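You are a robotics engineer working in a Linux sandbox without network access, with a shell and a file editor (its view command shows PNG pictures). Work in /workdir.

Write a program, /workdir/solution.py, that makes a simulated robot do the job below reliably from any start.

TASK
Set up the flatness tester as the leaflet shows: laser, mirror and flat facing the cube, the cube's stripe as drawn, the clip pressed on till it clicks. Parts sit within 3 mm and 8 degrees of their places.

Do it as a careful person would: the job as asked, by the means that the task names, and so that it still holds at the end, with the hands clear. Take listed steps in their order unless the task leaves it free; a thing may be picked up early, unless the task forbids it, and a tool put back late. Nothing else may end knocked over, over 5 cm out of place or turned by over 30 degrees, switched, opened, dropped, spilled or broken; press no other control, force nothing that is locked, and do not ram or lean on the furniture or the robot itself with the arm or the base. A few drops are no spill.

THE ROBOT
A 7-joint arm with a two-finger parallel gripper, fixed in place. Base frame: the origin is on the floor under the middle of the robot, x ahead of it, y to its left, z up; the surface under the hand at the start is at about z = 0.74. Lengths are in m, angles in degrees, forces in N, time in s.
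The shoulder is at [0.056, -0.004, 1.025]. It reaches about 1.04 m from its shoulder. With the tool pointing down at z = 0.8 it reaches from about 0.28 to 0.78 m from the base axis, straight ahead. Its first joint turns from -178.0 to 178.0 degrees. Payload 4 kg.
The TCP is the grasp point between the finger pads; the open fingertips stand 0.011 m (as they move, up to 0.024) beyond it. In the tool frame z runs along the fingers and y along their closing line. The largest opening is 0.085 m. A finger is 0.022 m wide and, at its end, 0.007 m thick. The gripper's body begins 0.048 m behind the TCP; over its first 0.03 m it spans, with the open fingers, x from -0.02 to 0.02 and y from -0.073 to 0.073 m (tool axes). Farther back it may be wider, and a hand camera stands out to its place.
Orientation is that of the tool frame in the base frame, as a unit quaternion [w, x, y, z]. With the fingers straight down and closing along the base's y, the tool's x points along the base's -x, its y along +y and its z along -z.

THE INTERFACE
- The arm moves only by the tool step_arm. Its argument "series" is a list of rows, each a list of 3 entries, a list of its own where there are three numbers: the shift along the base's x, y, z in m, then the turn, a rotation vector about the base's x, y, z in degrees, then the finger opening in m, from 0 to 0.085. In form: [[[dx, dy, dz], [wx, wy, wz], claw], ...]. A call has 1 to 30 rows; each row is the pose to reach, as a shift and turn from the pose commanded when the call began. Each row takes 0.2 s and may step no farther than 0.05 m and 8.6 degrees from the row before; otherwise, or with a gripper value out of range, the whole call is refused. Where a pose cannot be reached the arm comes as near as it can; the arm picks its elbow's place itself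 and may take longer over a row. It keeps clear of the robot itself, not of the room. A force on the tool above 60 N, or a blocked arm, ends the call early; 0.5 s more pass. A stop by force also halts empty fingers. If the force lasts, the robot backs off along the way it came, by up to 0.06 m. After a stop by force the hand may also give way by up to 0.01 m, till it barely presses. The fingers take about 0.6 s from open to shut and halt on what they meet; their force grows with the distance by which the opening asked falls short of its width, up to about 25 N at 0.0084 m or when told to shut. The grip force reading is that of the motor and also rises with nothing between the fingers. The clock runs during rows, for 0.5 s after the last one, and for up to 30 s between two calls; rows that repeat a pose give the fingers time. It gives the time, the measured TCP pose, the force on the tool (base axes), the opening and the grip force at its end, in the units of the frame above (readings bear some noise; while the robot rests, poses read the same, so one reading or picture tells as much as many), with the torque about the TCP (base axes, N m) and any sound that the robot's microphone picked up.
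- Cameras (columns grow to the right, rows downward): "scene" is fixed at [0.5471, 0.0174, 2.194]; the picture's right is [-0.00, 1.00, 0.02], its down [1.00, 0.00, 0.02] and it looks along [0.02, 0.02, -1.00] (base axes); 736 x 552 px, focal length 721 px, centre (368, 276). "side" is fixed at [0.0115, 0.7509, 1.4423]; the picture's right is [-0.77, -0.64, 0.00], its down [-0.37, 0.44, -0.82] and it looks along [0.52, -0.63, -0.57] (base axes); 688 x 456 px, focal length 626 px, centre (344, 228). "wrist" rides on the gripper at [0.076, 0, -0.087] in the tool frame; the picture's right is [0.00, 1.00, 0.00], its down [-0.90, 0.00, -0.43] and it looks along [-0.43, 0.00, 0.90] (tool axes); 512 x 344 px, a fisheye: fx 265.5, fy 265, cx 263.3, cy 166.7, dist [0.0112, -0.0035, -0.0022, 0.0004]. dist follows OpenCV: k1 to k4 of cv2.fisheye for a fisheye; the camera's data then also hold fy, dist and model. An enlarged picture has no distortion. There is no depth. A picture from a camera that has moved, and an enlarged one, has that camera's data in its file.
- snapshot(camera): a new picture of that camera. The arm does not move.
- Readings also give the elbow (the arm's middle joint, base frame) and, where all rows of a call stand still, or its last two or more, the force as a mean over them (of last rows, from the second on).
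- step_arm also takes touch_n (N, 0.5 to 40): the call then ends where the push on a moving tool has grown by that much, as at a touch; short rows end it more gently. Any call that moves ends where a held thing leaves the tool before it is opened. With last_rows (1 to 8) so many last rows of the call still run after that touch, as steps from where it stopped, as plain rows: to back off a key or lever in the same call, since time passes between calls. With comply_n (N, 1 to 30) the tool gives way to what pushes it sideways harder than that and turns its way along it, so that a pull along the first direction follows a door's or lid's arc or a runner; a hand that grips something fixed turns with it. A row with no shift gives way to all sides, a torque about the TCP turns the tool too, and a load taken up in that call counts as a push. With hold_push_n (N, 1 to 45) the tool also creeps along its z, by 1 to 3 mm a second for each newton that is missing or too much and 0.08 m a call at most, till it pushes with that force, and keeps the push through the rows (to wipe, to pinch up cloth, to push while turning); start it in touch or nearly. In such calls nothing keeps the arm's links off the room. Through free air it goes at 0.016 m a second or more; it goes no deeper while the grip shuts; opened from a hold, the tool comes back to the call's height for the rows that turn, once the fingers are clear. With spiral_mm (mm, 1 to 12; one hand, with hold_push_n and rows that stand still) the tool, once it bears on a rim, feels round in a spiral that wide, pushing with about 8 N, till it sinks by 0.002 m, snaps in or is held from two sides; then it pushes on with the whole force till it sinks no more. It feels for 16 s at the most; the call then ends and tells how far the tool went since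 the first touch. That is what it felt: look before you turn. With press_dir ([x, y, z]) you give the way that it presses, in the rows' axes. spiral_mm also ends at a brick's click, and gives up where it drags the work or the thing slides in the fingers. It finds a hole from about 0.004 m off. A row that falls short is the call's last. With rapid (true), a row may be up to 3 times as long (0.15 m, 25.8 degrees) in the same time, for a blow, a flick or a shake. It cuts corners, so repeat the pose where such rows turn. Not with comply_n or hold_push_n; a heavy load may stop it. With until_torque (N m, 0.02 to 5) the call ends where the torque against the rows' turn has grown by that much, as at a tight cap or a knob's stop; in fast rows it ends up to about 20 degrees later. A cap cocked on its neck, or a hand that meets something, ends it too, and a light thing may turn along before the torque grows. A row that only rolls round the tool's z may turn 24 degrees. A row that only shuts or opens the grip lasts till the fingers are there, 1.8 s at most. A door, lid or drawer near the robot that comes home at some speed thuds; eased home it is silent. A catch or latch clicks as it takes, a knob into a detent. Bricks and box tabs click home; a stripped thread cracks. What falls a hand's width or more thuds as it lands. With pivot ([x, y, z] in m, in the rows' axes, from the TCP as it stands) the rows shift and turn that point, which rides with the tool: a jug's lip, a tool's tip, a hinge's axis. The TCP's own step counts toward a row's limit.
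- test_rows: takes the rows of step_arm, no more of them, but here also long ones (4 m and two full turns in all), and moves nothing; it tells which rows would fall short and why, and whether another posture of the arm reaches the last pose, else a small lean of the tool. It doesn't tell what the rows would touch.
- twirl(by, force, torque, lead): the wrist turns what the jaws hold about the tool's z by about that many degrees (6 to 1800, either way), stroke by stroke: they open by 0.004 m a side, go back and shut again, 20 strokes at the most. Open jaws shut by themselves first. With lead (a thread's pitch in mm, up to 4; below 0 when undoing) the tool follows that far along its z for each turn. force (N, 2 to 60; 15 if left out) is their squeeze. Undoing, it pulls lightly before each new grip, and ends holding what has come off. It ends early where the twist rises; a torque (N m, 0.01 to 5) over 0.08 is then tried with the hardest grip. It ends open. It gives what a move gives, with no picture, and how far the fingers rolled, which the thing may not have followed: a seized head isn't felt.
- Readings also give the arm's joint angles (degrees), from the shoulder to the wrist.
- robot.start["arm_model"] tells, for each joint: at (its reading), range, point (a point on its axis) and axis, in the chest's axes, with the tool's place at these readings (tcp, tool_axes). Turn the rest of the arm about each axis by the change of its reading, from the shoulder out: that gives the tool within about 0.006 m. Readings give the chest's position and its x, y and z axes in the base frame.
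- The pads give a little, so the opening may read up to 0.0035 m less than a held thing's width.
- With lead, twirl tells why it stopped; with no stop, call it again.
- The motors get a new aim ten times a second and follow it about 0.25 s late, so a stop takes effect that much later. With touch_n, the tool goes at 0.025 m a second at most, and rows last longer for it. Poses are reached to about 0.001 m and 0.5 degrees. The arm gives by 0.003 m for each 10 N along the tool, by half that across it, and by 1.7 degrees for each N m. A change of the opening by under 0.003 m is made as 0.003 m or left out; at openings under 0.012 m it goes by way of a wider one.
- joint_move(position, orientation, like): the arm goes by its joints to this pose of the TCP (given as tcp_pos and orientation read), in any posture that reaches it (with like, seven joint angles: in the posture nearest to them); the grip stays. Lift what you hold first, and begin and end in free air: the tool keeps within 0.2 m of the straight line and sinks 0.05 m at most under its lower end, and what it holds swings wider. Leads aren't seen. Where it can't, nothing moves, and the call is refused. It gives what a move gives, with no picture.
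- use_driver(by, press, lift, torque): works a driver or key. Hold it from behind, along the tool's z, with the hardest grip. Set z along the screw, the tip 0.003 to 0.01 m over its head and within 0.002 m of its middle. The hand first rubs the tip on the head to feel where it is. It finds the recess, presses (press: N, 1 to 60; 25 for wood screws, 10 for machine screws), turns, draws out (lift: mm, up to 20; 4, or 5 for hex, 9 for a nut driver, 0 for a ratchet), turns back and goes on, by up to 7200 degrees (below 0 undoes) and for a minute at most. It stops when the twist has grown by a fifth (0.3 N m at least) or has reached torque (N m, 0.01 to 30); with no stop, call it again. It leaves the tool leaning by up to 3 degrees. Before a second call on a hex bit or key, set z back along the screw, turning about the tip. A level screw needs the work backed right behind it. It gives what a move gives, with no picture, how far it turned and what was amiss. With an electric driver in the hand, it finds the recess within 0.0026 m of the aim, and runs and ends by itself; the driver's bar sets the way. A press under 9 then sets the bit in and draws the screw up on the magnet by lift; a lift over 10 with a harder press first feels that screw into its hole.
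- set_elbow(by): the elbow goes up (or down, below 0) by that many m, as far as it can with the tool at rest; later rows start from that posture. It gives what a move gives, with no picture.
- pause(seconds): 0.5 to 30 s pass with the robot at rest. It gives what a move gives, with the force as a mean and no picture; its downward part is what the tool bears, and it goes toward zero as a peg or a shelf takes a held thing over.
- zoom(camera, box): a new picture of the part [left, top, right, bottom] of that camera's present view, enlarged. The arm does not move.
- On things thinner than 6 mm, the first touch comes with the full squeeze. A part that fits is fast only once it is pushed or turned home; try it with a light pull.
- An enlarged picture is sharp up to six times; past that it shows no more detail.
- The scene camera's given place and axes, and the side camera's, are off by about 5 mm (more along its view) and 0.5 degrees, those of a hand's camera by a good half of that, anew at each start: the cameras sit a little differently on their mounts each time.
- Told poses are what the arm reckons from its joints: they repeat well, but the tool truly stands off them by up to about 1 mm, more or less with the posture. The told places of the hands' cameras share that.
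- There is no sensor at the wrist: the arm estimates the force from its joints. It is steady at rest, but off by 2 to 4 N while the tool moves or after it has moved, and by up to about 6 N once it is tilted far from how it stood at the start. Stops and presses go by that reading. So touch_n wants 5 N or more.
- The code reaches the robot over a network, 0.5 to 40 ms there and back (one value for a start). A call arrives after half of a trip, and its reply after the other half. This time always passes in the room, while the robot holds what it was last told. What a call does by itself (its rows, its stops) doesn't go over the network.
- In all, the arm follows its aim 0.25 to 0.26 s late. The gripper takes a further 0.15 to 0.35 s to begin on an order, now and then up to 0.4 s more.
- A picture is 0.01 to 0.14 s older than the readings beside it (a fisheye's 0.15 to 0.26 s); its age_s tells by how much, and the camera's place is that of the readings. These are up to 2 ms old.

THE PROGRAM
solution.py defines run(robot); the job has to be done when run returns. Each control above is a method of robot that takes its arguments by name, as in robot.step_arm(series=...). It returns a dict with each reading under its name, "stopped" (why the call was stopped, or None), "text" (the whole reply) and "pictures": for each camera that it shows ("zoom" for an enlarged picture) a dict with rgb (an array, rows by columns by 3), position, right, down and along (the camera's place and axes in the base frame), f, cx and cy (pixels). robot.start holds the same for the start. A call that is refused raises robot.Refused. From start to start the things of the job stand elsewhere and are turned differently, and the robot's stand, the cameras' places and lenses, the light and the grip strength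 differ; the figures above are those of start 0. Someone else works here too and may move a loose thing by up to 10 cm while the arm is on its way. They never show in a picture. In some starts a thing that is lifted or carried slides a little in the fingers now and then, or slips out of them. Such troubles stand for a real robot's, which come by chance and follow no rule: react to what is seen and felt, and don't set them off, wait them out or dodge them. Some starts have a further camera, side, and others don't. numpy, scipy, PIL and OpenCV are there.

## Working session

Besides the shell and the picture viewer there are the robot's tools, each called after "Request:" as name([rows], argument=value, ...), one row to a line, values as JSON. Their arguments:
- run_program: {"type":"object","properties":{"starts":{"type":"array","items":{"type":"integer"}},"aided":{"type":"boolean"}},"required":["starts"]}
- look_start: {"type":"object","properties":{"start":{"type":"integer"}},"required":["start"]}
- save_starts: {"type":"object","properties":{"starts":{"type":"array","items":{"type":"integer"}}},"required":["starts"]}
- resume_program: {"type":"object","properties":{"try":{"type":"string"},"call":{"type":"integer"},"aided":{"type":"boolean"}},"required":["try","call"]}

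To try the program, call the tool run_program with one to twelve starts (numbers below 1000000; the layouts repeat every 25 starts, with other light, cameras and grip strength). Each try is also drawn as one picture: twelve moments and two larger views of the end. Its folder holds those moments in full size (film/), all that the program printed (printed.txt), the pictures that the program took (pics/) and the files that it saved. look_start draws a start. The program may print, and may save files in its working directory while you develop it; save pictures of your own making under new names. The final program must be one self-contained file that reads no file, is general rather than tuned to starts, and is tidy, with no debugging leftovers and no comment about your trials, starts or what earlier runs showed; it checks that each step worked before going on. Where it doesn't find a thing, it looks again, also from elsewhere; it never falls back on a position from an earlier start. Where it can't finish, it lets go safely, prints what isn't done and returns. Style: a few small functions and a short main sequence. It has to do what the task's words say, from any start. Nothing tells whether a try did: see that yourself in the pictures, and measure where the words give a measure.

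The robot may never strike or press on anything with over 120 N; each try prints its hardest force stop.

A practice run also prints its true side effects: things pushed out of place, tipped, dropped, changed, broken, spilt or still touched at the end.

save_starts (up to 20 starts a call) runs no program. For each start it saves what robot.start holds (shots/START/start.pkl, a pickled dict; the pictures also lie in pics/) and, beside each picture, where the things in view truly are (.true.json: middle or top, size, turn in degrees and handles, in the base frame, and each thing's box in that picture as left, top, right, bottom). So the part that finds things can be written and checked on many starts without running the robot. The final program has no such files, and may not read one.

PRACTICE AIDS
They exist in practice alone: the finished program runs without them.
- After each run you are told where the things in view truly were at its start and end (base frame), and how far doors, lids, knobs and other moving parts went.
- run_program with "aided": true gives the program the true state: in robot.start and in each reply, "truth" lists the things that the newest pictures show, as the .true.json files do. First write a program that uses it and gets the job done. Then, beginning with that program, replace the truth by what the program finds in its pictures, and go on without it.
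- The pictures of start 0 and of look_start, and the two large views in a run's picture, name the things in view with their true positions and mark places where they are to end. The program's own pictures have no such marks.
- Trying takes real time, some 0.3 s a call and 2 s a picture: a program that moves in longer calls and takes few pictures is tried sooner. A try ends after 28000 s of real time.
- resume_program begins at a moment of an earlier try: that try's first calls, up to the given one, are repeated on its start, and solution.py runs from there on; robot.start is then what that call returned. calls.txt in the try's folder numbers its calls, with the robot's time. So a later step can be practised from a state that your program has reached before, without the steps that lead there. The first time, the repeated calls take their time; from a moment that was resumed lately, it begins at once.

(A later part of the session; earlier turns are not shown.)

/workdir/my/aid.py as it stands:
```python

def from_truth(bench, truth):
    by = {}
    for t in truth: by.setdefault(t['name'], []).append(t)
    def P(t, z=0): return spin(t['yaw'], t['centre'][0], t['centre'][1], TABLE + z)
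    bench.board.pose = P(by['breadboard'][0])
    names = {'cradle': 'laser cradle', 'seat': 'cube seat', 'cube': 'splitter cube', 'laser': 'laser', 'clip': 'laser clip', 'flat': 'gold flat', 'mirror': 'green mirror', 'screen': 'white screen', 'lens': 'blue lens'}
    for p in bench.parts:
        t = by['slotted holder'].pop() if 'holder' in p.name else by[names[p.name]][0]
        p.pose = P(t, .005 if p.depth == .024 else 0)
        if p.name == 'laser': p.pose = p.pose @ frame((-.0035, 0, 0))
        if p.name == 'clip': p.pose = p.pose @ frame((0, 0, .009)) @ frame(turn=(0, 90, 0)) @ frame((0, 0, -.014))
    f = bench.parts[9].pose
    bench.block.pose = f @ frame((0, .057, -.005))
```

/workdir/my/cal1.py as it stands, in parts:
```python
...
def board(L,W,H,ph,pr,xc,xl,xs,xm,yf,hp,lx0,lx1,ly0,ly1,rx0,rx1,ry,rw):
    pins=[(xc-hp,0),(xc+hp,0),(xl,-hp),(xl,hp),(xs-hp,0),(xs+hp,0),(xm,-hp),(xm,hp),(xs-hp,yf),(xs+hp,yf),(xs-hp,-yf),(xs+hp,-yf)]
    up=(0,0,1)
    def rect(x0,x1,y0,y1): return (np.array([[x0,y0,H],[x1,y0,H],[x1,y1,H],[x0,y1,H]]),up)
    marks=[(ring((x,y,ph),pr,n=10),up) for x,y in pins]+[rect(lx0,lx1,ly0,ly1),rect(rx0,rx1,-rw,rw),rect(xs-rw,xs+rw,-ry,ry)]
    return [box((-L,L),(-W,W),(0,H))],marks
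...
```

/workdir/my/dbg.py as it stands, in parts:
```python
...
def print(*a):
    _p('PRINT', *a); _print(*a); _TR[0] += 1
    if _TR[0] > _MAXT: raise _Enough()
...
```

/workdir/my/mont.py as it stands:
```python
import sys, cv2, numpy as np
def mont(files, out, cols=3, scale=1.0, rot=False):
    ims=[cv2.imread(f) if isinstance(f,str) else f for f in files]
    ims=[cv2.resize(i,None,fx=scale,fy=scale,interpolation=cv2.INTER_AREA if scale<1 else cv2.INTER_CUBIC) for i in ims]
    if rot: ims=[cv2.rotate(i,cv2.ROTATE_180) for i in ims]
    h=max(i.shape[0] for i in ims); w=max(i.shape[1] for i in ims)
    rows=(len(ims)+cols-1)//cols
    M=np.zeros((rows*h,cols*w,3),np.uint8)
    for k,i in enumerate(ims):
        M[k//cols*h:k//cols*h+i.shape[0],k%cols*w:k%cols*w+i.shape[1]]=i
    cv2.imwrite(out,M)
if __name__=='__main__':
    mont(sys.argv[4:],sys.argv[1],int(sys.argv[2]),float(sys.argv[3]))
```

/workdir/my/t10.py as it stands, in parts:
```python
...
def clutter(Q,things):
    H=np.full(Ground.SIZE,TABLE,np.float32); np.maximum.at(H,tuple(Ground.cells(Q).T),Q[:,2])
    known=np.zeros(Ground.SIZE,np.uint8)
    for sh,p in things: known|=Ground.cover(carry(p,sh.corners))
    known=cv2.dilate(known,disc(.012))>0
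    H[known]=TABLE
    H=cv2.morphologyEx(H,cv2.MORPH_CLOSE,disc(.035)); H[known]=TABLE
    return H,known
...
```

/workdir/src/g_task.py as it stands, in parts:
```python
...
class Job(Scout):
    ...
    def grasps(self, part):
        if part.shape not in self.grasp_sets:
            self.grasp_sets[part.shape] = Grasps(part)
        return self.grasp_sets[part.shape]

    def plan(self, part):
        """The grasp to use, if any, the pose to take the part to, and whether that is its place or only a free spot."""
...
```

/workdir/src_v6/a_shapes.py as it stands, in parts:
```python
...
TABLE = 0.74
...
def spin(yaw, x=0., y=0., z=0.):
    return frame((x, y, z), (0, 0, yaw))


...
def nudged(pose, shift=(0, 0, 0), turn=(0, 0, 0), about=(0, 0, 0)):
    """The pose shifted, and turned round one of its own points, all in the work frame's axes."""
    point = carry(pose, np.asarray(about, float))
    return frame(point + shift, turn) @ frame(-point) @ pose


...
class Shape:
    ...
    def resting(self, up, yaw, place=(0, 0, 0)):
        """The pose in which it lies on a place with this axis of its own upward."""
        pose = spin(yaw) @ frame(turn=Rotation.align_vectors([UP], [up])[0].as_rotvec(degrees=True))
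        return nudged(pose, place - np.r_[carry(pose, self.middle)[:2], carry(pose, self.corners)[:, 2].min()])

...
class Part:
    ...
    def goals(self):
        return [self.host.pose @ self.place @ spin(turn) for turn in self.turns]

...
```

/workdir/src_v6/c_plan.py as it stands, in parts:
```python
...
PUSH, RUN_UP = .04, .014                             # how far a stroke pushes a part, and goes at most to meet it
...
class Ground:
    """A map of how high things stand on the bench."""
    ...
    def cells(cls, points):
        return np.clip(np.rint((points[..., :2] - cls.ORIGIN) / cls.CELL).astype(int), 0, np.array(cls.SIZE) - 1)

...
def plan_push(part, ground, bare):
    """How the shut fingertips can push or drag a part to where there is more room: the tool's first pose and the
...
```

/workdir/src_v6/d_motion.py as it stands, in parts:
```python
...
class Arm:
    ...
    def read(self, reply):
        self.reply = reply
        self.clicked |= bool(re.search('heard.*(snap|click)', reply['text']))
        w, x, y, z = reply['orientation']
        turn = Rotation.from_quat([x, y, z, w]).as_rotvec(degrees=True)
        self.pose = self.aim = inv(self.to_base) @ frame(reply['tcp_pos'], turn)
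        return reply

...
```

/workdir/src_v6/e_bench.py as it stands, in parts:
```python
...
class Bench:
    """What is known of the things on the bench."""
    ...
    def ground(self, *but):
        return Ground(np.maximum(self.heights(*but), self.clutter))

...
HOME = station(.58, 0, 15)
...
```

```bash
cd /workdir; cat src/a_shapes.py; cat my/lib.py; cat my/build.sh; cat my/dbg.py
```

```text
"""Sets up the flatness tester in the leaflet's order.

Parts are found and measured by fitting their edges to the hand camera's pictures. A grasp is chosen
that suits both where a part lies and where it goes; failing that, the part is first put down elsewhere.
Poses are 4 x 4 matrices in metres, in the work frame: the base frame, turned about the arm's first joint
to face the work. The parts' drawings are in millimetres.
"""
import itertools
import re
from contextlib import suppress

import cv2
import numpy as np
from numpy.linalg import inv, norm
from scipy import ndimage
from scipy.optimize import least_squares
from scipy.sparse.csgraph import connected_components
from scipy.spatial import ConvexHull, KDTree
from scipy.spatial.transform import Rotation

TABLE = 0.74
X, Y, UP = np.eye(3)


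class Trouble(Exception):
    """A step went wrong; the text says how."""


# ---------------------------------------------------------------- poses

def frame(shift=(0, 0, 0), turn=(0, 0, 0)):
    pose = np.eye(4)
    pose[:3, :3] = Rotation.from_rotvec(turn, degrees=True).as_matrix()
    pose[:3, 3] = shift
    return pose


def spin(yaw, x=0., y=0., z=0.):
    return frame((x, y, z), (0, 0, yaw))


def raised(pose, by):
    return frame(UP * by) @ pose


def nudged(pose, shift=(0, 0, 0), turn=(0, 0, 0), about=(0, 0, 0)):
    """The pose shifted, and turned round one of its own points, all in the work frame's axes."""
    point = carry(pose, np.asarray(about, float))
    return frame(point + shift, turn) @ frame(-point) @ pose


def carry(pose, points):
    return points @ np.swapaxes(pose[..., :3, :3], -1, -2) + (pose[:3, 3] if pose.ndim == 2 else pose[:, None, :3, 3])


def gap(start, end):
    """Shift and turn from one pose to another, in the axes that they are given in."""
    turn = Rotation.from_matrix(end[:3, :3] @ start[:3, :3].T).as_rotvec(degrees=True)
    return end[:3, 3] - start[:3, 3], turn


def lean(pose):
    return np.degrees(np.arccos(np.minimum(abs(pose[..., 2, 2]), 1)))


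def levelled(pose, about):
    """An upright pose without its slight tilt."""
    return nudged(pose, turn=np.degrees(np.cross(pose[:3, 2], UP)), about=about)


def unit(v):
    return v / np.maximum(norm(v, axis=-1, keepdims=True), 1e-12)


def dot(a, b):
    return np.sum(a * b, -1)


def wrap(angle):
    return (angle + 180) % 360 - 180


# ---------------------------------------------------------------- shapes

def box(x, y, z):
    return np.array(list(itertools.product(x, y, z)), float)


def prism(axis, span, outline):
    return np.array([np.roll([s, a, b], axis) for a, b in outline for s in span], float)


def ring(centre, radius, axis=2, n=20):
    a = np.arange(n) * 2 * np.pi / n
    return np.roll(np.c_[radius * np.cos(a), radius * np.sin(a), 0 * a], axis - 2, axis=1) + centre


def rod(x0, x1, z, radius):
    return np.vstack([ring((x, 0, z), radius, 0) for x in (x0, x1)])


def oblong(x0, x1, y0, y1, z):
    return np.array([[x0, y0, z], [x1, y0, z], [x1, y1, z], [x0, y1, z]], float)


def mirrored(solid, *axes):
    solids = [solid]
    for axis in axes:
        solids += [s * np.where(np.arange(3) == axis, -1, 1) for s in solids]
    return solids


def wall(axis, span, inner, outer, foot, top):
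    """A wall that runs along x or y, with a lead-in on its inner top edge."""
    outline = [(inner, foot), (outer, foot), (outer, top), (inner + 1, top), (inner, top - 1.5)]
    return prism(axis, span, [p[::-1] for p in outline] if axis else outline)


def holes(z):
    return [(ring((x, 0, level), 3.55), normal) for x in (-11, 11) for level, normal in ((z, UP), (0, -UP))]


class Shape:
    """Convex solids and flat marks, with sample points along every edge that a picture can show."""

    def __init__(self, solids, marks=(), step=1.):
        self.solids = [s / 1000 for s in solids]
        self.corners = np.vstack(self.solids)
        self.low, self.high = self.corners.min(0), self.corners.max(0)
        self.middle, self.radius = (self.low + self.high) / 2, norm(self.high - self.low) / 2
        hulls = [ConvexHull(s) for s in self.solids]
        self.planes = [np.unique(h.equations.round(7), axis=0) for h in hulls]
        edges = [(*h.points[np.delete(h.simplices[f], k)], h.equations[f, :3], h.equations[g, :3])
                 for h in hulls for (f, k), g in np.ndenumerate(h.neighbors)
                 if g > f and h.equations[f, :3] @ h.equations[g, :3] < .9995]
        edges += [(loop[k - 1] / 1000, loop[k] / 1000, np.array(normal), np.array(normal))
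                  for loop, normal in marks for k in range(len(loop) == 2, len(loop))]
        samples = [(a + (b - a) * (k + .5) / n, unit(b - a), n1, n2) for a, b, n1, n2 in edges
                   for n in [max(1, round(norm(b - a) * 1000 / step))] for k in range(n)]
        points, along, n1, n2 = np.array(samples).transpose(1, 0, 2)
        around = np.array([self.contains(points + 1.2e-4 * (np.cos(a) * n1 + np.sin(a) * np.cross(along, n1)))
                           for a in np.radians(np.arange(15, 360, 30))])
        flush = (around.sum(0) == 6) & ((around != np.roll(around, 1, 0)).sum(0) == 2) & (dot(n1, n2) < .85)
        keep = ~flush & ~around.all(0)
        self.points, self.along, self.n1, self.n2 = points[keep], along[keep], n1[keep], n2[keep]
        self.is_mark = dot(self.n1, self.n2) > .9995
        self.is_round = (dot(self.n1, self.n2) > .85) & ~self.is_mark
        grid = box(*np.linspace(self.low, self.high, 17)[1::2].T)
        self.inside = grid[self.contains(grid)]

    def contains(self, points):
        return np.any([(points @ p[:, :3].T + p[:, 3]).max(1) < 0 for p in self.planes], 0)

    def hides(self, points, eye):
        hidden = np.zeros(len(points), bool)
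        for p in self.planes:
            a, b = p[:, :3] @ points.T + p[:, 3:] + 5e-5, (p[:, :3] @ eye + p[:, 3] + 5e-5)[:, None]
            t = a / (a - b + 1e-12)
            hidden |= np.where(a > 0, np.where(b < 0, t, 2), 0).max(0) < np.where((a <= 0) & (b > 0), t, 1).min(0)
        return hidden

    def visible(self, pose, eye, others=()):
        """Indices of the edge points in sight of the eye, given other (shape, pose) pairs."""
        own_eye = carry(inv(pose), eye)
        front1, front2 = dot(own_eye - self.points, self.n1) > 0, dot(own_eye - self.points, self.n2) > 0
        seen = np.flatnonzero(np.where(self.is_round, front1 != front2, front1 | front2))
        seen = seen[~self.hides(self.points[seen], own_eye)]
        middle = carry(pose, self.middle)
        for shape, at in others:
            if norm(np.cross(carry(at, shape.middle) - eye, unit(middle - eye))) < shape.radius + self.radius:
                seen = seen[~shape.hides(carry(inv(at) @ pose, self.points[seen]), carry(inv(at), eye))]
        return seen

    def resting(self, up, yaw, place=(0, 0, 0)):
        """The pose in which it lies on a place with this axis of its own upward."""
        pose = spin(yaw) @ frame(turn=Rotation.align_vectors([UP], [up])[0].as_rotvec(degrees=True))
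        return nudged(pose, place - np.r_[carry(pose, self.middle)[:2], carry(pose, self.corners)[:, 2].min()])

    def twins(self):
        """Its turns that fill the same box but differ in looks, beginning with no turn."""
        size, found = self.high - self.low, []
        for turn in sorted(Rotation.create_group('O').as_rotvec(degrees=True), key=lambda t: norm(t * (2, 2, 1))):
            twin = frame(self.middle, turn) @ frame(-self.middle)
            if np.allclose(abs(twin[:3, :3]) @ size, size):
                points = KDTree(carry(twin, self.points))
                found += [twin] * all(points.query(carry(other, self.points))[0].max() > .0012 for other in found)
        return np.array(found)


# The board's places as the leaflet shows them from above, the laser at -x: x and y in mm, turn in degrees.
PLACES = {'cradle': (-98, 0, 0), 'seat': (30, 0, 0), 'flat': (30, 70, 0), 'mirror': (108, 0, -90),
          'screen': (30, -70, 0), 'lens': (-33, 0, 90)}
PINS = [carry(spin(turn, x, y), np.array([side, 0, 0])) for x, y, turn in PLACES.values() for side in (-11, 11)]
DECK = box((-139.6, 139.6), (-94.7, 94.7), (0, 16))
PRINT = [(oblong(*sides, 16), UP) for sides in ((-134.1, -19.85, -89.25, -58), (-60, 97, -.75, .75),
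                                                (29.25, 30.75, -59.1, 59.1))]
GRID = [(ring(hole, radius, n=8), UP) for hole in box(range(-125, 126, 25), range(-75, 76, 25), [16])
        for radius in (1.95, 2.38) if hole[0] > -20 or hole[1] > -60]
BOARD = Shape([DECK], PRINT + [(ring(pin + UP * 23.8, 1.65, n=10), UP) for pin in PINS], step=3)
BOARD_CLOSE = Shape([DECK], PRINT + GRID, step=1.5)
BLOCK = Shape([box((-25, 25), (-72, 72), (0, 17.7))], step=2)
HOLDER = Shape([box((-24.05, 24.05), (-11, 11), (0, 10))] + mirrored(wall(1, (-11, 11), 18.45, 24.05, 10, 33.85), 0)
               + mirrored(wall(0, (14.55, 18.45), 4.4, 11, 10, 33.85), 0, 1), holes(10))
SEAT = Shape([box((-18, 18), (-18, 18), (0, 19.5))] + mirrored(wall(1, (-18, 18), 12.9, 18, 19.5, 25.5), 0)
             + mirrored(wall(0, (-12.9, 12.9), 12.9, 18, 19.5, 25.5), 1), holes(19.5))
CRADLE = Shape([box((-19, 19), (-16, 16), (0, 21.4))] + mirrored(wall(0, (-19, 19), 10.35, 16, 21.4, 31.5), 1)
               + mirrored(wall(1, (16, 19), 9.45, 14, 11.5, 31.5), 0, 1), holes(21.4))
STRIPE = (carry(spin(45), oblong(-15.6, 15.6, -1.25, 1.25, 25)), UP)
CAP = [(carry(spin(turn), box([12.45], (-12.4, 12.4), [22.85])), carry(spin(turn), X)) for turn in (0, 90, 180, 270)]
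CUBE = Shape([box((-12.4, 12.4), (-12.4, 12.4), (0.2, 25))], [STRIPE, *CAP])
LASER = Shape(mirrored(prism(1, (-12, 12), [(0, 32), (24, 32), (24, 20.7), (22, 19.5), (2, 19.5), (0, 20.7)]), 0)
              + [rod(-19.5, 19.5, 12, 10), rod(32, 39, 12, 4)])
CLIP = Shape([box((-9, 9), (-19.55, 19.55), (22.9, 27.9))] + mirrored(box((-9, 9), (10.8, 19.55), (12.3, 22.9)), 1)
             + mirrored(prism(0, (-9, 9), [(19.55, 0), (19.55, 12.3), (16.45, 12.3), (16.45, 2), (17.55, 0)]), 1))
SLOTS = box([0], (-.057, -.019, .019, .057), [.005])
SLAB = box((-18, 18), (-4, 4), (0, 46))
FACED_PLATE = Shape([SLAB], [(ring((0, -4.1, 22), 12.5, 1, 48), (0, -1, 0))])
CLEAR_PLATE = Shape([SLAB], [(ring((0, 4.1 * side, 22), 12.5, 1, 48), (0, side, 0)) for side in (-1, 1)])


class Part:
    """A thing on the bench. It goes on `host` at `place`, sinking `depth` into it. `turns` are the turns
    about its z that leave it alike, `grip_cost` rates gripping it along its x, y and z, and `sides` are
    those of its axes that can point up when it lies loose, the usual one first."""

    def __init__(self, name, shape, host=None, place=None, depth=0., turns=(0, 180), grip_cost=(0, 0, 0),
                 sides=(UP, X, Y, -UP), colour=None):
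        self.name, self.shape, self.host, self.place, self.depth = name, shape, host, place, depth
        self.turns, self.grip_cost, self.sides, self.colour = turns, grip_cost, sides, colour
        self.pose, self.fitted, self.unsure = None, False, False        # unsure: which way round it is
        self.last_seen, self.up = None, sides[0]                        # what is known while it is lost

    def goals(self):
        return [self.host.pose @ self.place @ spin(turn) for turn in self.turns]

    def centre(self):
        return carry(self.pose, self.shape.middle)

    def lose(self):
        self.last_seen, self.up = self.centre(), self.pose[2, :3]
        self.pose, self.fitted = None, False

    def check_place(self, tilt=7):
        """Notes whether it sits in its place; if so, its pose is taken the way round that the leaflet has it."""
        self.fitted, goal, middle = False, self.goals()[0], self.shape.middle
        weights = (.2, 1, 1) if self.shape is LASER else 1              # the laser's roll is set right at the end
        for pose in (self.pose @ spin(turn) for turn in self.turns):
            turned = gap(pose, goal)[1] @ goal[:3, :3] * weights
            if norm(carry(pose, middle) - carry(goal, middle)) < .005 and norm(turned) < tilt:
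                self.pose, self.fitted = pose, True
                break
        return self.fitted


def leaflet_steps(board):
    """The parts in the order of the leaflet's steps 2 to 8."""
    def pinned(name, shape, place):
        x, y, turn = PLACES[place]
        return Part(name, shape, board, spin(turn, x / 1000, y / 1000, .016), .008, grip_cost=(0, .6, 0))

    def plate(name, colour, faced):
        return Part(name, FACED_PLATE if faced else CLEAR_PLATE, holders[name], frame(UP * .01), .024,
                    (0,) if faced else (0, 180), (0, 2, 0), (UP, Y, -Y, X), colour)

    cradle, seat = pinned('cradle', CRADLE, 'cradle'), pinned('seat', SEAT, 'seat')
    holders = {name: pinned(name + ' holder', HOLDER, name) for name in ('flat', 'mirror', 'screen', 'lens')}
    return [cradle, seat,
            Part('cube', CUBE, seat, frame(UP * .0195), .006),
            Part('laser', LASER, cradle, frame(UP * .0194), .012, (0,), (1.5, 0, 0), (UP, X), 'gold'),
            Part('clip', CLIP, cradle, frame(UP * .0192), .0123, (0, 180), (2, 0, 2), (X, UP, Y, -UP), 'red'),
            *holders.values(),
            plate('flat', 'gold', faced=True), plate('mirror', 'green', faced=True),
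            plate('screen', 'white', faced=False), plate('lens', 'blue', faced=False)]

import pickle,sys,time,json,glob
exec(''.join(open(f).read() for f in sorted(glob.glob('/workdir/src/*.py'))))
np.set_printoptions(precision=2, suppress=True, linewidth=200)
def ps(P): return '%s %s' % (np.round(P[:3, 3] * 1000, 1), np.round(Rotation.from_matrix(P[:3, :3]).as_euler('ZYX', degrees=True), 2))
def load(p): return pickle.load(open(p,'rb'))
def view_of(f):
    return View(f['pic'],f['cam'],[(Shape([s*1000 for s in sol],step=50),p) for sol,p in f['blinds']])
def others_of(f): return [(globals()[n],p) for n,p in f['others'] if n]
def draw(view, shape, pose, others=(), k=1.5):
    im = cv2.resize(np.ascontiguousarray(view.rgb[..., ::-1]), None, fx=k, fy=k, interpolation=cv2.INTER_CUBIC)
    im = np.clip(255 * (im / 255.) ** .7, 0, 255).astype(np.uint8)
    seen, px, n = view.outline(shape, pose, others)
    ok = np.abs(edge_offsets(view, px, n, 3)) < max(.8, .00025 / view.pixel_size(pose[:3, 3]))
    for p, o in zip(px, ok): cv2.circle(im, tuple(np.rint(((p + .5) * k - .5) * 16).astype(int)), 14, (0, 255, 0) if o else (0, 0, 255), -1, cv2.LINE_AA, 4)
    return im
sys.path.insert(0,'/workdir/my')
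from mont import mont
def survey_of(st, told=False):
    s=load(f'/workdir/runs/012_start{st}/survey.pkl'); sh=Shape(finger_boxes(.085,.085),step=50)
    return s,[View(d['pic'],d['tool']@s['told' if told else 'mount'],[(sh,d['tool'])]) for d in s['views']]
exec(open('/workdir/my/aid.py').read())
def hm_image(H,top=.12):
    im=cv2.applyColorMap(np.clip((H-TABLE)/top*255,0,255).astype(np.uint8),cv2.COLORMAP_TURBO); return im
#!/bin/bash
cd /workdir; cat src/*.py "$@" > solution.py; python3 -m py_compile solution.py && wc -l solution.py


# ======== dev logging
import time as _t, pickle as _pk, sys as _sys
np.set_printoptions(precision=2, suppress=True, linewidth=200)
_T0 = _t.time(); _N = [0]; _LOG = []
_print = print
_OUT = open('log.txt', 'w')
_MAXT = 5
def _p(*a): _print('[%4d]' % (_t.time() - _T0), *a, flush=True, file=_OUT)
import warnings as _w; _w.filterwarnings('ignore', 'Gimbal')
def _ps(P): return '%s %s' % (np.round(P[:3, 3] * 1000, 1), np.round(Rotation.from_matrix(P[:3, :3]).as_euler('ZYX', degrees=True), 1))
_follow = Arm.follow
def follow(self, poses, **o):
    r = _follow(self, poses, **o); s, t = gap(poses[-1], self.pose); R = self.reply
    extra = [l for l in R['text'].split('\n') if l.split(':')[0] not in ('mean force', "joints allow a turn about the tool's z of", 'clock','tcp_pos','orientation','force','wrist_torque','grip_width','finger_force','joint angles','elbow','chest position','chest axes')]
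    _p('   mv%d' % len(poses), np.round(self.pose[:3, 3] * 1000, 1), np.round(tool_angles(self.pose)).astype(int), 'e', np.round(s * 1000, 1), '%.1f' % norm(t), 'F', R['force'], 'w%.1f' % (R['grip_width'] * 1000), 'J', np.round(R['joint angles']).astype(int), 't%d' % R['clock'], o or '', [l[:110] for l in extra] or '')
    return r
Arm.follow = follow
_NAMES = {id(v): k for k, v in list(globals().items()) if isinstance(v, Shape)}
def _draw(view, shape, pose, others, name):
    im = cv2.resize(np.ascontiguousarray(view.rgb[..., ::-1]), None, fx=1.5, fy=1.5, interpolation=cv2.INTER_CUBIC)
    im = np.clip(255 * (im / 255.) ** .7, 0, 255).astype(np.uint8)
    seen, px, n = view.outline(shape, pose, others)
    ok = np.abs(edge_offsets(view, px, n, 3)) < max(.8, .00025 / view.pixel_size(pose[:3, 3]))
    for p, o in zip(px, ok): cv2.circle(im, tuple(np.rint(((p + .5) * 1.5 - .5) * 16).astype(int)), 14, (0, 255, 0) if o else (0, 0, 255), -1, cv2.LINE_AA, 4)
    cv2.imwrite(name, im)
def _note(caller, view, shape, start, pose, others):
    _N[0] += 1; nm = _NAMES.get(id(shape), '?')
    d = carry(pose, shape.middle) - carry(start, shape.middle); score = agreement(view, shape, pose, others)
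    _p(' fit#%d' % _N[0], caller, nm, 'score %.2f/%d' % (score, evidence(view, shape, pose, others)), _ps(pose), 'moved', np.round(d * 1000, 1), np.round(gap(start, pose)[1], 1))
    _draw(view, shape, pose, others, 'f%03d_%s_%s.jpg' % (_N[0], caller, nm))
    _LOG.append(dict(n=_N[0], caller=caller, name=nm, pic=view.picture, cam=view.pose, start=start, pose=pose, score=score, others=[(_NAMES.get(id(s)), p) for s, p in others], blinds=[(s.solids, p) for s, p in view.blinds]))
_measure = measure
def measure(view, shape, guesses, span, slack, others=(), **k):
    pose = _measure(view, shape, guesses, span, slack, others, **k); caller = _sys._getframe(1).f_code.co_name
    if caller != 'measure_leaning': _note(caller, view, shape, guesses[len(guesses) // 2], pose, others)
    return pose
_ml = measure_leaning
def measure_leaning(view, shape, start, span, others):
    pose = _ml(view, shape, start, span, others); _note('lean', view, shape, start, pose, others); return pose
def _trace(cls, *names):
    for name in names:
        def make(f, name):
            def g(self, *a, **k):
                _p(name.upper(), *[x.name for x in a if isinstance(x, Part)])
                r = f(self, *a, **k)
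                if name in ('identify', 'find'): _p(' ->', name, r, _ps(a[0].pose), 'unsure' * bool(a[0].unsure))
                if name == 'measure_held': _p(' -> held', r, _ps(self.in_hand))
                if name == 'untwist': _p(' -> J', self.reply['joint angles'])
                return r
            return g
        setattr(cls, name, make(getattr(cls, name), name))
_trace(Job, 'push', 'level', 'take_hold', 'straighten', 'pick', 'insert', 'set_down', 'put_down', 'release', 'install', 'find_board', 'press', 'survey', 'free_hand', 'find', 'identify', 'look_around', 'take_stock', 'measure_held')
_trace(Arm, 'untwist')
_plan = Job.plan
def plan(self, part):
    r = _plan(self, part)
    if r[0] is None: _p(' plan: none'); return r
    g = self.grasps(part); k = r[0]; gr = self.bench.ground(part)
    _p(' plan', part.name, 'axis', g.axes[k], 'costs %.1f' % g.costs[k], [('%.1f' % effort(P @ g.poses[k:k + 1])[0], float(g.room_cost(k, P, gr)), np.round(tool_angles(P @ g.poses[k])).tolist()) for P in (part.pose, r[1])], 'tcp', np.round(g.poses[k][:3, 3] * 1000, 1), _ps(r[1]), r[2:])
    return r
Job.plan = plan
_TR = [0]
class _Enough(BaseException): pass
def print(*a):
    _p('PRINT', *a); _print(*a); _TR[0] += 1
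    if _TR[0] > _MAXT: raise _Enough()
_eh = edge_heights; _S = [0]; _JOB = []
def edge_heights(views):
    E = _eh(views); _S[0] += 1; b = _JOB[0].bench
    _pk.dump(dict(views=[dict(pic=v.picture, cam=v.pose, tool=v.blinds[0][1], fingers=v.blinds[0][0].solids) for v in views], edges=E,
                  parts={p.name: (p.pose, p.last_seen, p.fitted) for p in (b.board, b.block, *b.parts)}), open('survey%d.pkl' % _S[0], 'wb'))
    return E
_init = Job.__init__
def init(self, robot): _JOB.append(self); _init(self, robot)
Job.__init__ = init
_run = run
def run(robot):
    try: _run(robot)
    except _Enough: _print('enough')
    finally:
        _pk.dump(_LOG, open('fits.pkl', 'wb'))
        if _JOB: b = _JOB[0].bench; _pk.dump({p.name: (p.pose, p.last_seen, p.fitted) for p in (b.board, b.block, *b.parts)} | {'mount': _JOB[0].arm.mount}, open('end.pkl', 'wb'))
```

```bash
cd /workdir; cat src/e_bench.py src/d_motion.py
```

```text
# ---------------------------------------------------------------- the bench

class Bench:
    """What is known of the things on the bench."""

    def __init__(self):
        self.board, self.block = Part('board', BOARD), Part('slotted block', BLOCK, sides=(UP,))
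        self.parts = leaflet_steps(self.board)
        self.clutter = np.full(Ground.SIZE, TABLE + .07, np.float32)
        self.table_top = np.zeros(Ground.SIZE, np.uint8)

    def things(self, *but):
        return [(p.shape, p.pose) for p in (self.board, self.block, *self.parts) if p.pose is not None and p not in but]

    def heights(self, *but):
        solids = [carry(pose, solid) for shape, pose in self.things(*but) for solid in shape.solids]
        if self.board.pose is not None:
            solids += [carry(self.board.pose, ring(pin + UP * 24, 3, n=6) / 1000) for pin in PINS]
        heights = np.full(Ground.SIZE, TABLE, np.float32)
        for solid in sorted(solids, key=lambda solid: solid[:, 2].max()):
            footprint = cv2.convexHull(Ground.cells(solid)[:, ::-1].astype(np.int32))
            cv2.fillConvexPoly(heights, footprint, max(solid[:, 2].max(), TABLE))
        return heights

    def ground(self, *but):
        return Ground(np.maximum(self.heights(*but), self.clutter))

    def map_clutter(self, edges):
        """Takes the edges that the known things don't account for, filled in, as the rest of what stands here."""
        known = self.heights()
        beside = cv2.dilate(known, Ground.disc(.014))
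        for operation, radius in ((cv2.MORPH_CLOSE, .035), (cv2.MORPH_OPEN, .004)):
            own = (beside > TABLE + .001) & (edges < beside + .025)
            in_midair = (known > TABLE + .001) & (edges > known + .06)
            rest = np.where(own | in_midair, np.float32(TABLE), edges)
            edges = cv2.morphologyEx(rest, operation, Ground.disc(radius))
        self.clutter = edges

    def map_table(self):
        """Notes where there surely is table: under the things, and between them."""
        covered = np.argwhere(self.heights() > TABLE + .001)
        cv2.fillConvexPoly(self.table_top, cv2.convexHull(covered[:, ::-1].astype(np.int32)), 1)

    def floor(self, point):
        """The height of the table, the board or the block under a point."""
        low = np.array([[*point[:2], TABLE + .008]])
        return max([TABLE + thing.shape.high[2] for thing in (self.board, self.block)
                    if thing.pose is not None and thing.shape.contains(carry(inv(thing.pose), low))[0]], default=TABLE)

    def vacant(self, part, pose):
        """Whether a part could lie so without being sunk in the table or in something else."""
        points = carry(pose, part.shape.inside)
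        taken = [shape.contains(carry(inv(at), points)) for shape, at in self.things(part)]
        return np.any([points[:, 2] < TABLE, *taken], 0).mean() < .33

    def free_spots(self, part, near):
        """Poses on an open piece of the table, in easy reach, where a part can be gripped afresh."""
        merit = self.ground(part).openness(TABLE) - norm(Ground.PLACES - near[:2], axis=2) / 30
        merit[(self.table_top == 0) | (norm(Ground.PLACES, axis=2) < .39)] = -1
        x, y = Ground.PLACES[np.unravel_index(merit.argmax(), merit.shape)]
        return [part.shape.resting(up, yaw, (x, y, TABLE)) for up in part.sides for yaw in range(0, 360, 20)]

    def shift(self, part, pose):
        """Gives a part a new pose; what is fitted to it goes along."""
        for rider in self.parts:
            if rider.fitted and rider.host is part:
                self.shift(rider, pose @ inv(part.pose) @ rider.pose)
        part.pose = pose


def station(radius, azimuth, pitch):
    """A tool pose from which the camera looks down on the bench."""
    pose = tool_pose((0, 0, 0), 180 + azimuth, pitch)
    return nudged(pose, carry(spin(azimuth), np.array([radius, 0, TABLE + .4])) - carry(pose, CAMERA))


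STATIONS = [station(radius, azimuth, pitch) for radius, pitch, azimuths in (
    (.44, 20, (30, 0, -30)), (.56, 25, (-39, -13, 13, 39)), (.66, 35, (46, 23, 0, -23, -46)),
    (.77, 40, (-45, -27, -9, 9, 27, 45))) for azimuth in azimuths]
HOME = station(.58, 0, 15)


def viewpoint(point, distance, like, ground, hand):
    """A tool pose, turned much like the given one, that has the point in clear sight beyond the fingers."""
    aims = np.array([tool_pose(point, heading, pitch) for heading in range(0, 360, 10) for pitch in range(-40, 61, 10)])
    backs = np.array([0, .015, .03, .06, .12, .2])
    tools = np.vstack([aims @ frame((-.012, 0, -distance - back)) for back in backs])
    sights = unit(point - carry(tools, CAMERA[None])[:, 0])
    slant = np.degrees(np.arccos(-sights[:, 2]))
    turn = np.degrees(Rotation.from_matrix(tools[:, :3, :3] @ like[:3, :3].T).magnitude())
    blocked = ground.overlap(point - sights[:, None] * np.linspace(.06, .2, 8)[:, None], .016) > 0
    costs = (strain(tools) + turn / 30 + (np.maximum(abs(slant - 30) - 10, 0) / 12) ** 2 + 5 * blocked
             + np.repeat(backs, len(aims)) / .04)
    for k in np.argsort(costs)[:np.isfinite(costs).sum()]:
        if ground.overlap(carry(tools[k], hand), .016) < -.015:
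            return tools[k]
    raise Trouble('a place is out of sight')


def camera_error(sightings):
    """From (camera pose, board pose) pairs: the camera's correction that makes them agree, and the board's pose."""
    first = sightings[0][1]

    def unpack(x):
        return frame(x[:3] / 1000, x[3:6]), spin(x[6], x[7], x[8], TABLE + x[9] / 1000)

    def misfit(x):
        fix, board = unpack(x)
        off = [carry(camera @ fix @ inv(camera) @ seen, BOARD.corners) - carry(board, BOARD.corners)
               for camera, seen in sightings]
        return np.r_[1000 * np.ravel(off), x[:3] / 4, x[3:6], 4 * x[9]]

    start = np.r_[np.zeros(6), np.degrees(np.arctan2(first[1, 0], first[0, 0])), first[:2, 3], 0]
    return unpack(least_squares(misfit, start, loss='soft_l1').x)

# ---------------------------------------------------------------- the arm

def work_frame(scene):
    """The work frame in the base frame. The work lies where the fixed camera is aimed."""
    eye, along = np.array(scene['position']), np.array(scene['along'])
    return nudged(np.eye(4), turn=UP * bearing(eye + along * (TABLE - eye[2]) / along[2]), about=SHOULDER)


class Arm:
    """The robot's moves and pictures, in terms of poses."""

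    def __init__(self, robot):
        self.robot, self.opening, self.clicked = robot, .085, False
        self.to_base, self.lens = work_frame(robot.start['pictures']['scene']), robot.start['pictures']['wrist']
        self.read(robot.start)
        self.mount = inv(self.to_base @ self.pose) @ camera_pose(self.lens)

    def read(self, reply):
        self.reply = reply
        self.clicked |= bool(re.search('heard.*(snap|click)', reply['text']))
        w, x, y, z = reply['orientation']
        turn = Rotation.from_quat([x, y, z, w]).as_rotvec(degrees=True)
        self.pose = self.aim = inv(self.to_base) @ frame(reply['tcp_pos'], turn)
        return reply

    def follow(self, poses, **options):
        """One call through these poses; gives why it was stopped, if it was."""
        rows = [[*((self.to_base[:3, :3] @ v).tolist() for v in gap(self.aim, pose)), self.opening] for pose in poses]
        stopped = self.read(self.robot.step_arm(series=rows, **options))['stopped']
        shift, turn = gap(self.pose, poses[-1])
        if not stopped and norm(self.reply['force']) > 8:
            self.aim = poses[-1]
        elif not stopped and norm(shift) < .003 and norm(turn) < 1.5:
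            self.aim = nudged(self.pose, .7 * shift, .7 * turn)     # the arm rests a little off its aim
        return stopped

    def slide(self, goal, step=.02, **options):
        """A short straight move."""
        shift, turn = gap(self.aim, goal)
        n = int(min(max(norm(shift) / step, norm(turn) / 6) + 1, 29))
        return self.follow([nudged(self.aim, shift * k / n, turn * k / n) for k in range(1, n + 1)] + [goal], **options)

    def grip(self, opening):
        self.opening = float(np.clip(opening, 0, .085))
        self.follow([self.aim] * 2)
        return self.reply['grip_width']

    def leg(self, start, goal, roll):
        """Rows from one pose to another that turn the way the wrist, now at `roll`, can go."""
        a, b = tool_angles(start), tool_angles(goal)
        expected = posture(goal)[2] - roll + bearing(goal[:3, 3]) - bearing(start[:3, 3])
        turn = np.r_[expected + wrap(b[0] - a[0] - expected), b[1:] - a[1:]]
        shift = goal[:3, 3] - start[:3, 3]
        n = int(max(norm(shift) / .042, norm(turn) / 7.5)) + 1
        return [tool_pose(start[:3, 3] + shift * k / n, *(a + turn * k / n)) for k in range(1, n + 1)]

    def route(self, goal, ground, points, radius, upright, lowest):
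        """Up, across at the `lowest` height or above, and down, turning no farther out than `radius`, if so asked
        with the fingers straight down. Gives a cost and the rows."""
        def midway(pose):
            out = (pose[:3, 3] - SHOULDER) * (1, 1, 0)
            pose = tool_pose(pose[:3, 3], tool_angles(pose)[0]) if upright else pose
            return nudged(pose, -unit(out) * max(norm(out) - radius, 0))

        def rows(height):
            corners = self.pose, midway(self.pose), midway(goal), goal
            stops = [self.pose, *(drawn_in(raised(pose, height - pose[2, 3])) for pose in corners), goal]
            rolls = [self.reply['joint angles'][6]] * 3 + [posture(stop)[2] for stop in stops[3:]]
            legs = [self.leg(a, b, roll) for a, b, roll in zip(stops, stops[1:], rolls) if norm(a - b) > 1e-4]
            return sum(legs, []) or [goal]

        level = np.array(rows(TABLE))
        swept = carry(level, points)
        rise = np.maximum(ground.overlap(swept, .016), TABLE + .035 - swept[..., 2].min(1))
        height = max(max(level[:, 2, 3] + rise) + .012, lowest)
        path = rows(height)
        reach, bend, _ = posture(np.array(path))
        out_of_range = 2 * (reach.max() > .732) + 2 * (bend.max() > 116)
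        straight = max(50 - bend.min(), 0) / 100 + max(20 - bend.min(), 0) / 20           # a straight wrist may flip
        return height + .002 * len(path) + out_of_range + straight, path

    def travel(self, goal, ground, points):
        """Goes to a pose, keeping these points of the hand and its load clear of the ground."""
        low, high = sorted((self.pose[2, 3], goal[2, 3]))
        ways = itertools.product((1, .64, .56, .48), (False, True), (low, high) if high > low + .05 else [low])
        path = min((self.route(goal, ground, points, *way) for way in ways), key=lambda route: route[0])[1]
        while path:
            leg, path = path[:29], path[29:]
            stopped = self.follow(leg + leg[-1:] * (not path))
            shift, turn = gap(self.pose, leg[-1])
            if stopped or norm(shift) > .004 or norm(turn) > 2.5:
                raise Trouble(stopped or 'the arm fell short')

    def twisted(self, limit=45):
        joints = self.reply['joint angles']
        return abs(joints[2]) > limit or joints[5] < 0

    def untwist(self, goals):
        """Goes by the joints to one of these poses in free air, in the posture that the planning takes for granted."""
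        for goal in self.to_base @ np.array(goals):
            x, y, z, w = Rotation.from_matrix(goal[:3, :3]).as_quat()
            like = [float(bearing(goal[:3, 3])), 10, 0, 90, 0, 50, float(posture(goal)[2])]
            with suppress(self.robot.Refused):
                self.read(self.robot.joint_move(position=goal[:3, 3].tolist(), orientation=[w, x, y, z], like=like))
            if not self.twisted():
                return

    def fingers(self):
        width = self.reply['grip_width']
        return Shape(finger_boxes(width + .002, width), step=50), self.pose

    def view(self, picture):
        return View(picture, self.pose @ self.mount, [self.fingers()])

    def snapshot(self):
        return self.view(self.robot.snapshot(camera='wrist')['pictures']['wrist'])

    def zoom(self, points):
        """An enlarged picture of the hand camera that takes in these points."""
        pixels = View(self.lens, self.pose @ self.mount).project(points)
        size = np.array(self.lens['rgb'].shape[1::-1])
        half = np.clip(np.ptp(pixels, axis=0).max() / 2 + 3, 43, 150)
        middle = np.clip((pixels.min(0) + pixels.max(0)) / 2, half, size - half)
        reply = self.robot.zoom(camera='wrist', box=np.r_[middle - half, middle + half].tolist())
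        return self.view(reply['pictures']['zoom'])
```

```bash
cd /workdir; ls runs | tail -8; ls runs/039_start7000 | head; cat runs/039_start7000/printed.txt | head -8; sed -n 165,300p runs/039_start7000/calls.txt | cut -c1-140
```

```text
037_start6016
038_start2021
039_start10012
039_start11018
039_start12023
039_start7000
039_start8004
039_start9007
calls.txt
film
film.png
pics
printed.txt
solution.py
Looking again: stopped in row 6: the held thing left the tool; the commanded pose is now the measured one
Looking again: there is no room to grip the laser
Looking again: there is no room to grip the laser
Looking again: there is no room to grip the laser
Looking again: there is no room to grip the laser
Looking again: there is no room to grip the laser
Looking again: there is no room to grip the laser
Looking again: there is no room to grip the laser
165 439.4 s step_arm
166 440.3 s step_arm
167 441.2 s step_arm
168 443.8 s step_arm
169 443.9 s zoom
170 446.6 s step_arm
171 446.6 s zoom
172 451.2 s step_arm
173 451.2 s zoom
174 453.8 s step_arm
175 453.9 s zoom
176 456.4 s step_arm
177 456.5 s zoom
178 465.3 s step_arm
179 465.4 s zoom
180 470.1 s step_arm
181 470.2 s zoom
182 501.9 s step_arm
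183 506.3 s step_arm
184 508.8 s step_arm
185 511.7 s step_arm
186 512.6 s step_arm
187 514.2 s step_arm
188 516.2 s step_arm
189 516.2 s zoom
190 519.0 s step_arm
191 519.1 s zoom
192 521.9 s step_arm
193 521.9 s zoom
194 528.9 s step_arm
195 529.0 s zoom
196 533.0 s step_arm
197 533.0 s zoom
198 558.5 s step_arm
199 563.5 s step_arm
200 566.0 s step_arm
201 568.7 s step_arm
202 569.6 s step_arm
203 571.4 s step_arm
204 573.4 s step_arm
205 573.5 s zoom
206 575.9 s step_arm
207 575.9 s zoom
208 578.3 s step_arm
209 578.3 s zoom
210 584.7 s step_arm
211 584.7 s zoom
212 588.6 s step_arm
213 588.6 s zoom
214 595.5 s step_arm
215 596.5 s step_arm
216 599.4 s step_arm
217 599.4 s zoom
218 602.7 s step_arm
219 602.8 s zoom
220 609.4 s step_arm
221 610.4 s step_arm
222 613.2 s step_arm
223 613.3 s zoom
224 617.1 s step_arm
225 617.1 s snapshot
226 619.0 s step_arm
227 619.0 s snapshot
228 621.1 s step_arm
229 621.1 s snapshot
230 623.1 s step_arm
231 623.1 s snapshot
232 625.1 s step_arm
233 625.1 s snapshot
234 627.1 s step_arm
235 627.1 s snapshot
236 629.3 s step_arm
237 629.4 s snapshot
238 631.1 s step_arm
239 631.2 s snapshot
240 633.6 s step_arm
241 633.6 s snapshot
242 636.0 s step_arm
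243 636.0 s snapshot
244 638.5 s step_arm
245 638.5 s snapshot
246 640.9 s step_arm
247 640.9 s snapshot
248 642.5 s step_arm
249 642.5 s snapshot
250 644.8 s step_arm
251 644.8 s snapshot
252 647.1 s step_arm
253 647.2 s snapshot
254 649.4 s step_arm
255 649.5 s snapshot
256 651.8 s step_arm
257 651.8 s snapshot
258 654.0 s step_arm
259 654.0 s snapshot
260 674.4 s step_arm
261 675.7 s step_arm
262 675.8 s zoom
263 678.5 s step_arm
264 678.5 s zoom
265 680.2 s step_arm
266 680.2 s zoom
267 681.6 s step_arm
268 681.6 s zoom
269 683.0 s step_arm
270 683.0 s zoom
271 685.6 s step_arm
272 685.6 s zoom
273 688.4 s step_arm
274 688.5 s zoom
275 691.5 s step_arm
276 691.5 s zoom
277 694.4 s step_arm
278 694.4 s zoom
279 698.3 s step_arm
280 698.3 s zoom
281 701.0 s step_arm
282 701.1 s zoom
283 704.9 s step_arm
284 704.9 s zoom
285 707.8 s step_arm
286 707.8 s zoom
287 710.5 s step_arm
288 710.5 s zoom
289 712.3 s step_arm
290 712.4 s zoom
291 716.1 s step_arm
292 716.1 s zoom
293 722.1 s step_arm
294 723.1 s step_arm
295 724.3 s step_arm
296 724.3 s zoom
297 726.2 s step_arm
298 726.2 s zoom
299 730.0 s step_arm
300 730.1 s zoom
```

```bash
cd /workdir; cat > my/plansim.py <<'E'
exec(open('/workdir/my/lib.py').read())
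class FakeArm: pose=HOME
def make():
    job=object.__new__(Job); job.arm=FakeArm(); job.bench=b=Bench(); job.grasp_sets=GS
    b.clutter[:]=TABLE
    b.board.pose=spin(148,.55-.098*.848*1,.038+.098*.53,TABLE)
    b.board.pose=spin(BY,.56,0.0,TABLE)
    cv2.fillConvexPoly(b.table_top, Ground.cells(np.array([[.35,-.45],[.35,.45],[.8,.45],[.8,-.45]]))[:,::-1].astype(np.int32),1)
    return job
GS={}
def sim(name, up, x, y, yaw, verbose=False):
    job=make(); b=job.bench
    for p in b.parts:
        if p.name==name: part=p; break
        p.pose=p.goals()[0]; p.fitted=True
    part.pose=part.shape.resting(up,yaw,(x,y,TABLE)); out=[]
    for i in range(6):
        k,t,final=job.plan(part)
        if k is None:
            s=plan_push(part,b.ground(),b.ground(part))
            if s is None: return out+['NONE']
            part.pose=nudged(part.pose,s[1]*PUSH); out.append('push'); continue
        out.append(('F' if final else 'spot%s'%np.round(t[2,:3]).astype(int).tolist())+'/ax%d'%job.grasps(part).axes[k])
        if final: return out
        part.pose=t
    return out+['LOOP']
if __name__=='__main__':
    BY=148
    t=time.time()
    for yaw in range(0,360,45): print(yaw, sim('laser',Y,.588,.401,yaw), '%.0f'%(time.time()-t), flush=True)
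E
python3 my/plansim.py
```

```text
0 ['F/ax0'] 5
45 ['F/ax0'] 10
90 ['push', 'push', 'F/ax0'] 118
135 ['spot[1, 0, 0]/ax2', 'F/ax1'] 128
180 ['spot[1, 0, 0]/ax2', 'F/ax1'] 138
225 ['F/ax0'] 143
270 ['F/ax0'] 148
315 ['F/ax0'] 153
```

```bash
cd /workdir; cat my/mkstate.py; cut -c1-200 my/state.py | head -30; cat my/pp.py; ls runs/039_start7000/film
```

```text
# mkstate.py RUN [clicked]: writes my/state.py, which preloads the bench from that run's end (dev only)
import sys,pickle,base64,glob,zlib,numpy as np
R='/workdir/runs/'+sys.argv[1]+'/'
e=pickle.load(open(R+'end.pkl','rb')); e['clicked']=len(sys.argv)>2
exec(open('/workdir/my/lib.py').read())
s=load(R+'survey1.pkl'); b=Bench(); first={}
for f in load(R+'fits.pkl'):
    if f['caller']=='best': break
    if f['caller']=='locate' and f['score']>.6: first[tuple(np.round(f['pose'][:2,3]/.02))]=f
b.board.pose=e['board'][0]; b.things=lambda *but:[(globals()[f['name']],f['pose']) for f in first.values()]+[(BOARD,b.board.pose)]
b.map_clutter(s['edges']); b.map_table(); e['clutter'],e['table_top']=b.clutter,b.table_top
open('/workdir/my/state.py','w').write('''
import base64 as _b64, zlib as _z
_ST = _pk.loads(_z.decompress(_b64.b64decode(%r)))
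_init2 = Job.__init__
def init2(self, robot):
    robot.start = dict(robot.pause(seconds=.5), pictures=robot.snapshot(camera='wrist')['pictures'] | robot.snapshot(camera='scene')['pictures'])
    _init2(self, robot); b = self.bench; self.arm.mount = _ST['mount']; self.arm.clicked = _ST['clicked']
    b.clutter, b.table_top = _ST['clutter'], _ST['table_top']
    for p in (b.board, b.block, *b.parts): p.pose, p.last_seen, p.fitted = _ST[p.name]; p.up = None
    _ts = self.take_stock; n = [0]
    def ts(near):
        n[0] += 1
        if n[0] > 1: _ts(near)
    self.take_stock = ts
Job.__init__ = init2
''' % base64.b64encode(zlib.compress(pickle.dumps(e))).decode())

import base64 as _b64, zlib as _z
_ST = _pk.loads(_z.decompress(_b64.b64decode('eJzs3Qu8HVV96PEEg6AirdxeVCpI1SpeC4oKtqU4GN6QQBIeQkQgkGhEIJiAVC0KogISrqLBF1axiPRi6wMhclE5Vq2iQkGpxkrRcgFBJTy06pV69Z514jpZZ2WtNWtm1sx/zczv//l85eRhsvee2fvML/
_init2 = Job.__init__
def init2(self, robot):
    robot.start = dict(robot.pause(seconds=.5), pictures=robot.snapshot(camera='wrist')['pictures'] | robot.snapshot(camera='scene')['pictures'])
    _init2(self, robot); b = self.bench; self.arm.mount = _ST['mount']; self.arm.clicked = _ST['clicked']
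    b.clutter, b.table_top = _ST['clutter'], _ST['table_top']
    for p in (b.board, b.block, *b.parts): p.pose, p.last_seen, p.fitted = _ST[p.name]; p.up = None
    _ts = self.take_stock; n = [0]
    def ts(near):
        n[0] += 1
        if n[0] > 1: _ts(near)
    self.take_stock = ts
Job.__init__ = init2
# pp.py RUN FROM TO COLS: the enlarged pictures of a run
import sys,glob,cv2,numpy as np
sys.path.insert(0,'/workdir/my')
from mont import mont
num=lambda f:int(f.split('/')[-1].split('_')[0])
fs=sorted(glob.glob(f'/workdir/runs/{sys.argv[1]}/pics/*zoom*.png'),key=num)
S=1500//int(sys.argv[4]); ims=[]
for f in [f for f in fs if int(sys.argv[2])<=num(f)<=int(sys.argv[3])]:
    im=cv2.imread(f); im=np.clip(255*(im/255.)**.65,0,255).astype(np.uint8); im=cv2.resize(im,(S,S),interpolation=cv2.INTER_AREA)
    cv2.putText(im,'%d'%num(f),(4,18),0,.6,(0,0,255),2); ims.append(im)
mont(ims,'/workdir/my/m2.png',int(sys.argv[4]))
00_0s.png
01_25s.png
02_74s.png
03_139s.png
04_282s.png
05_368s.png
06_529s.png
07_654s.png
08_919s.png
09_1176s.png
10_1551s.png
11_1703s.png
```

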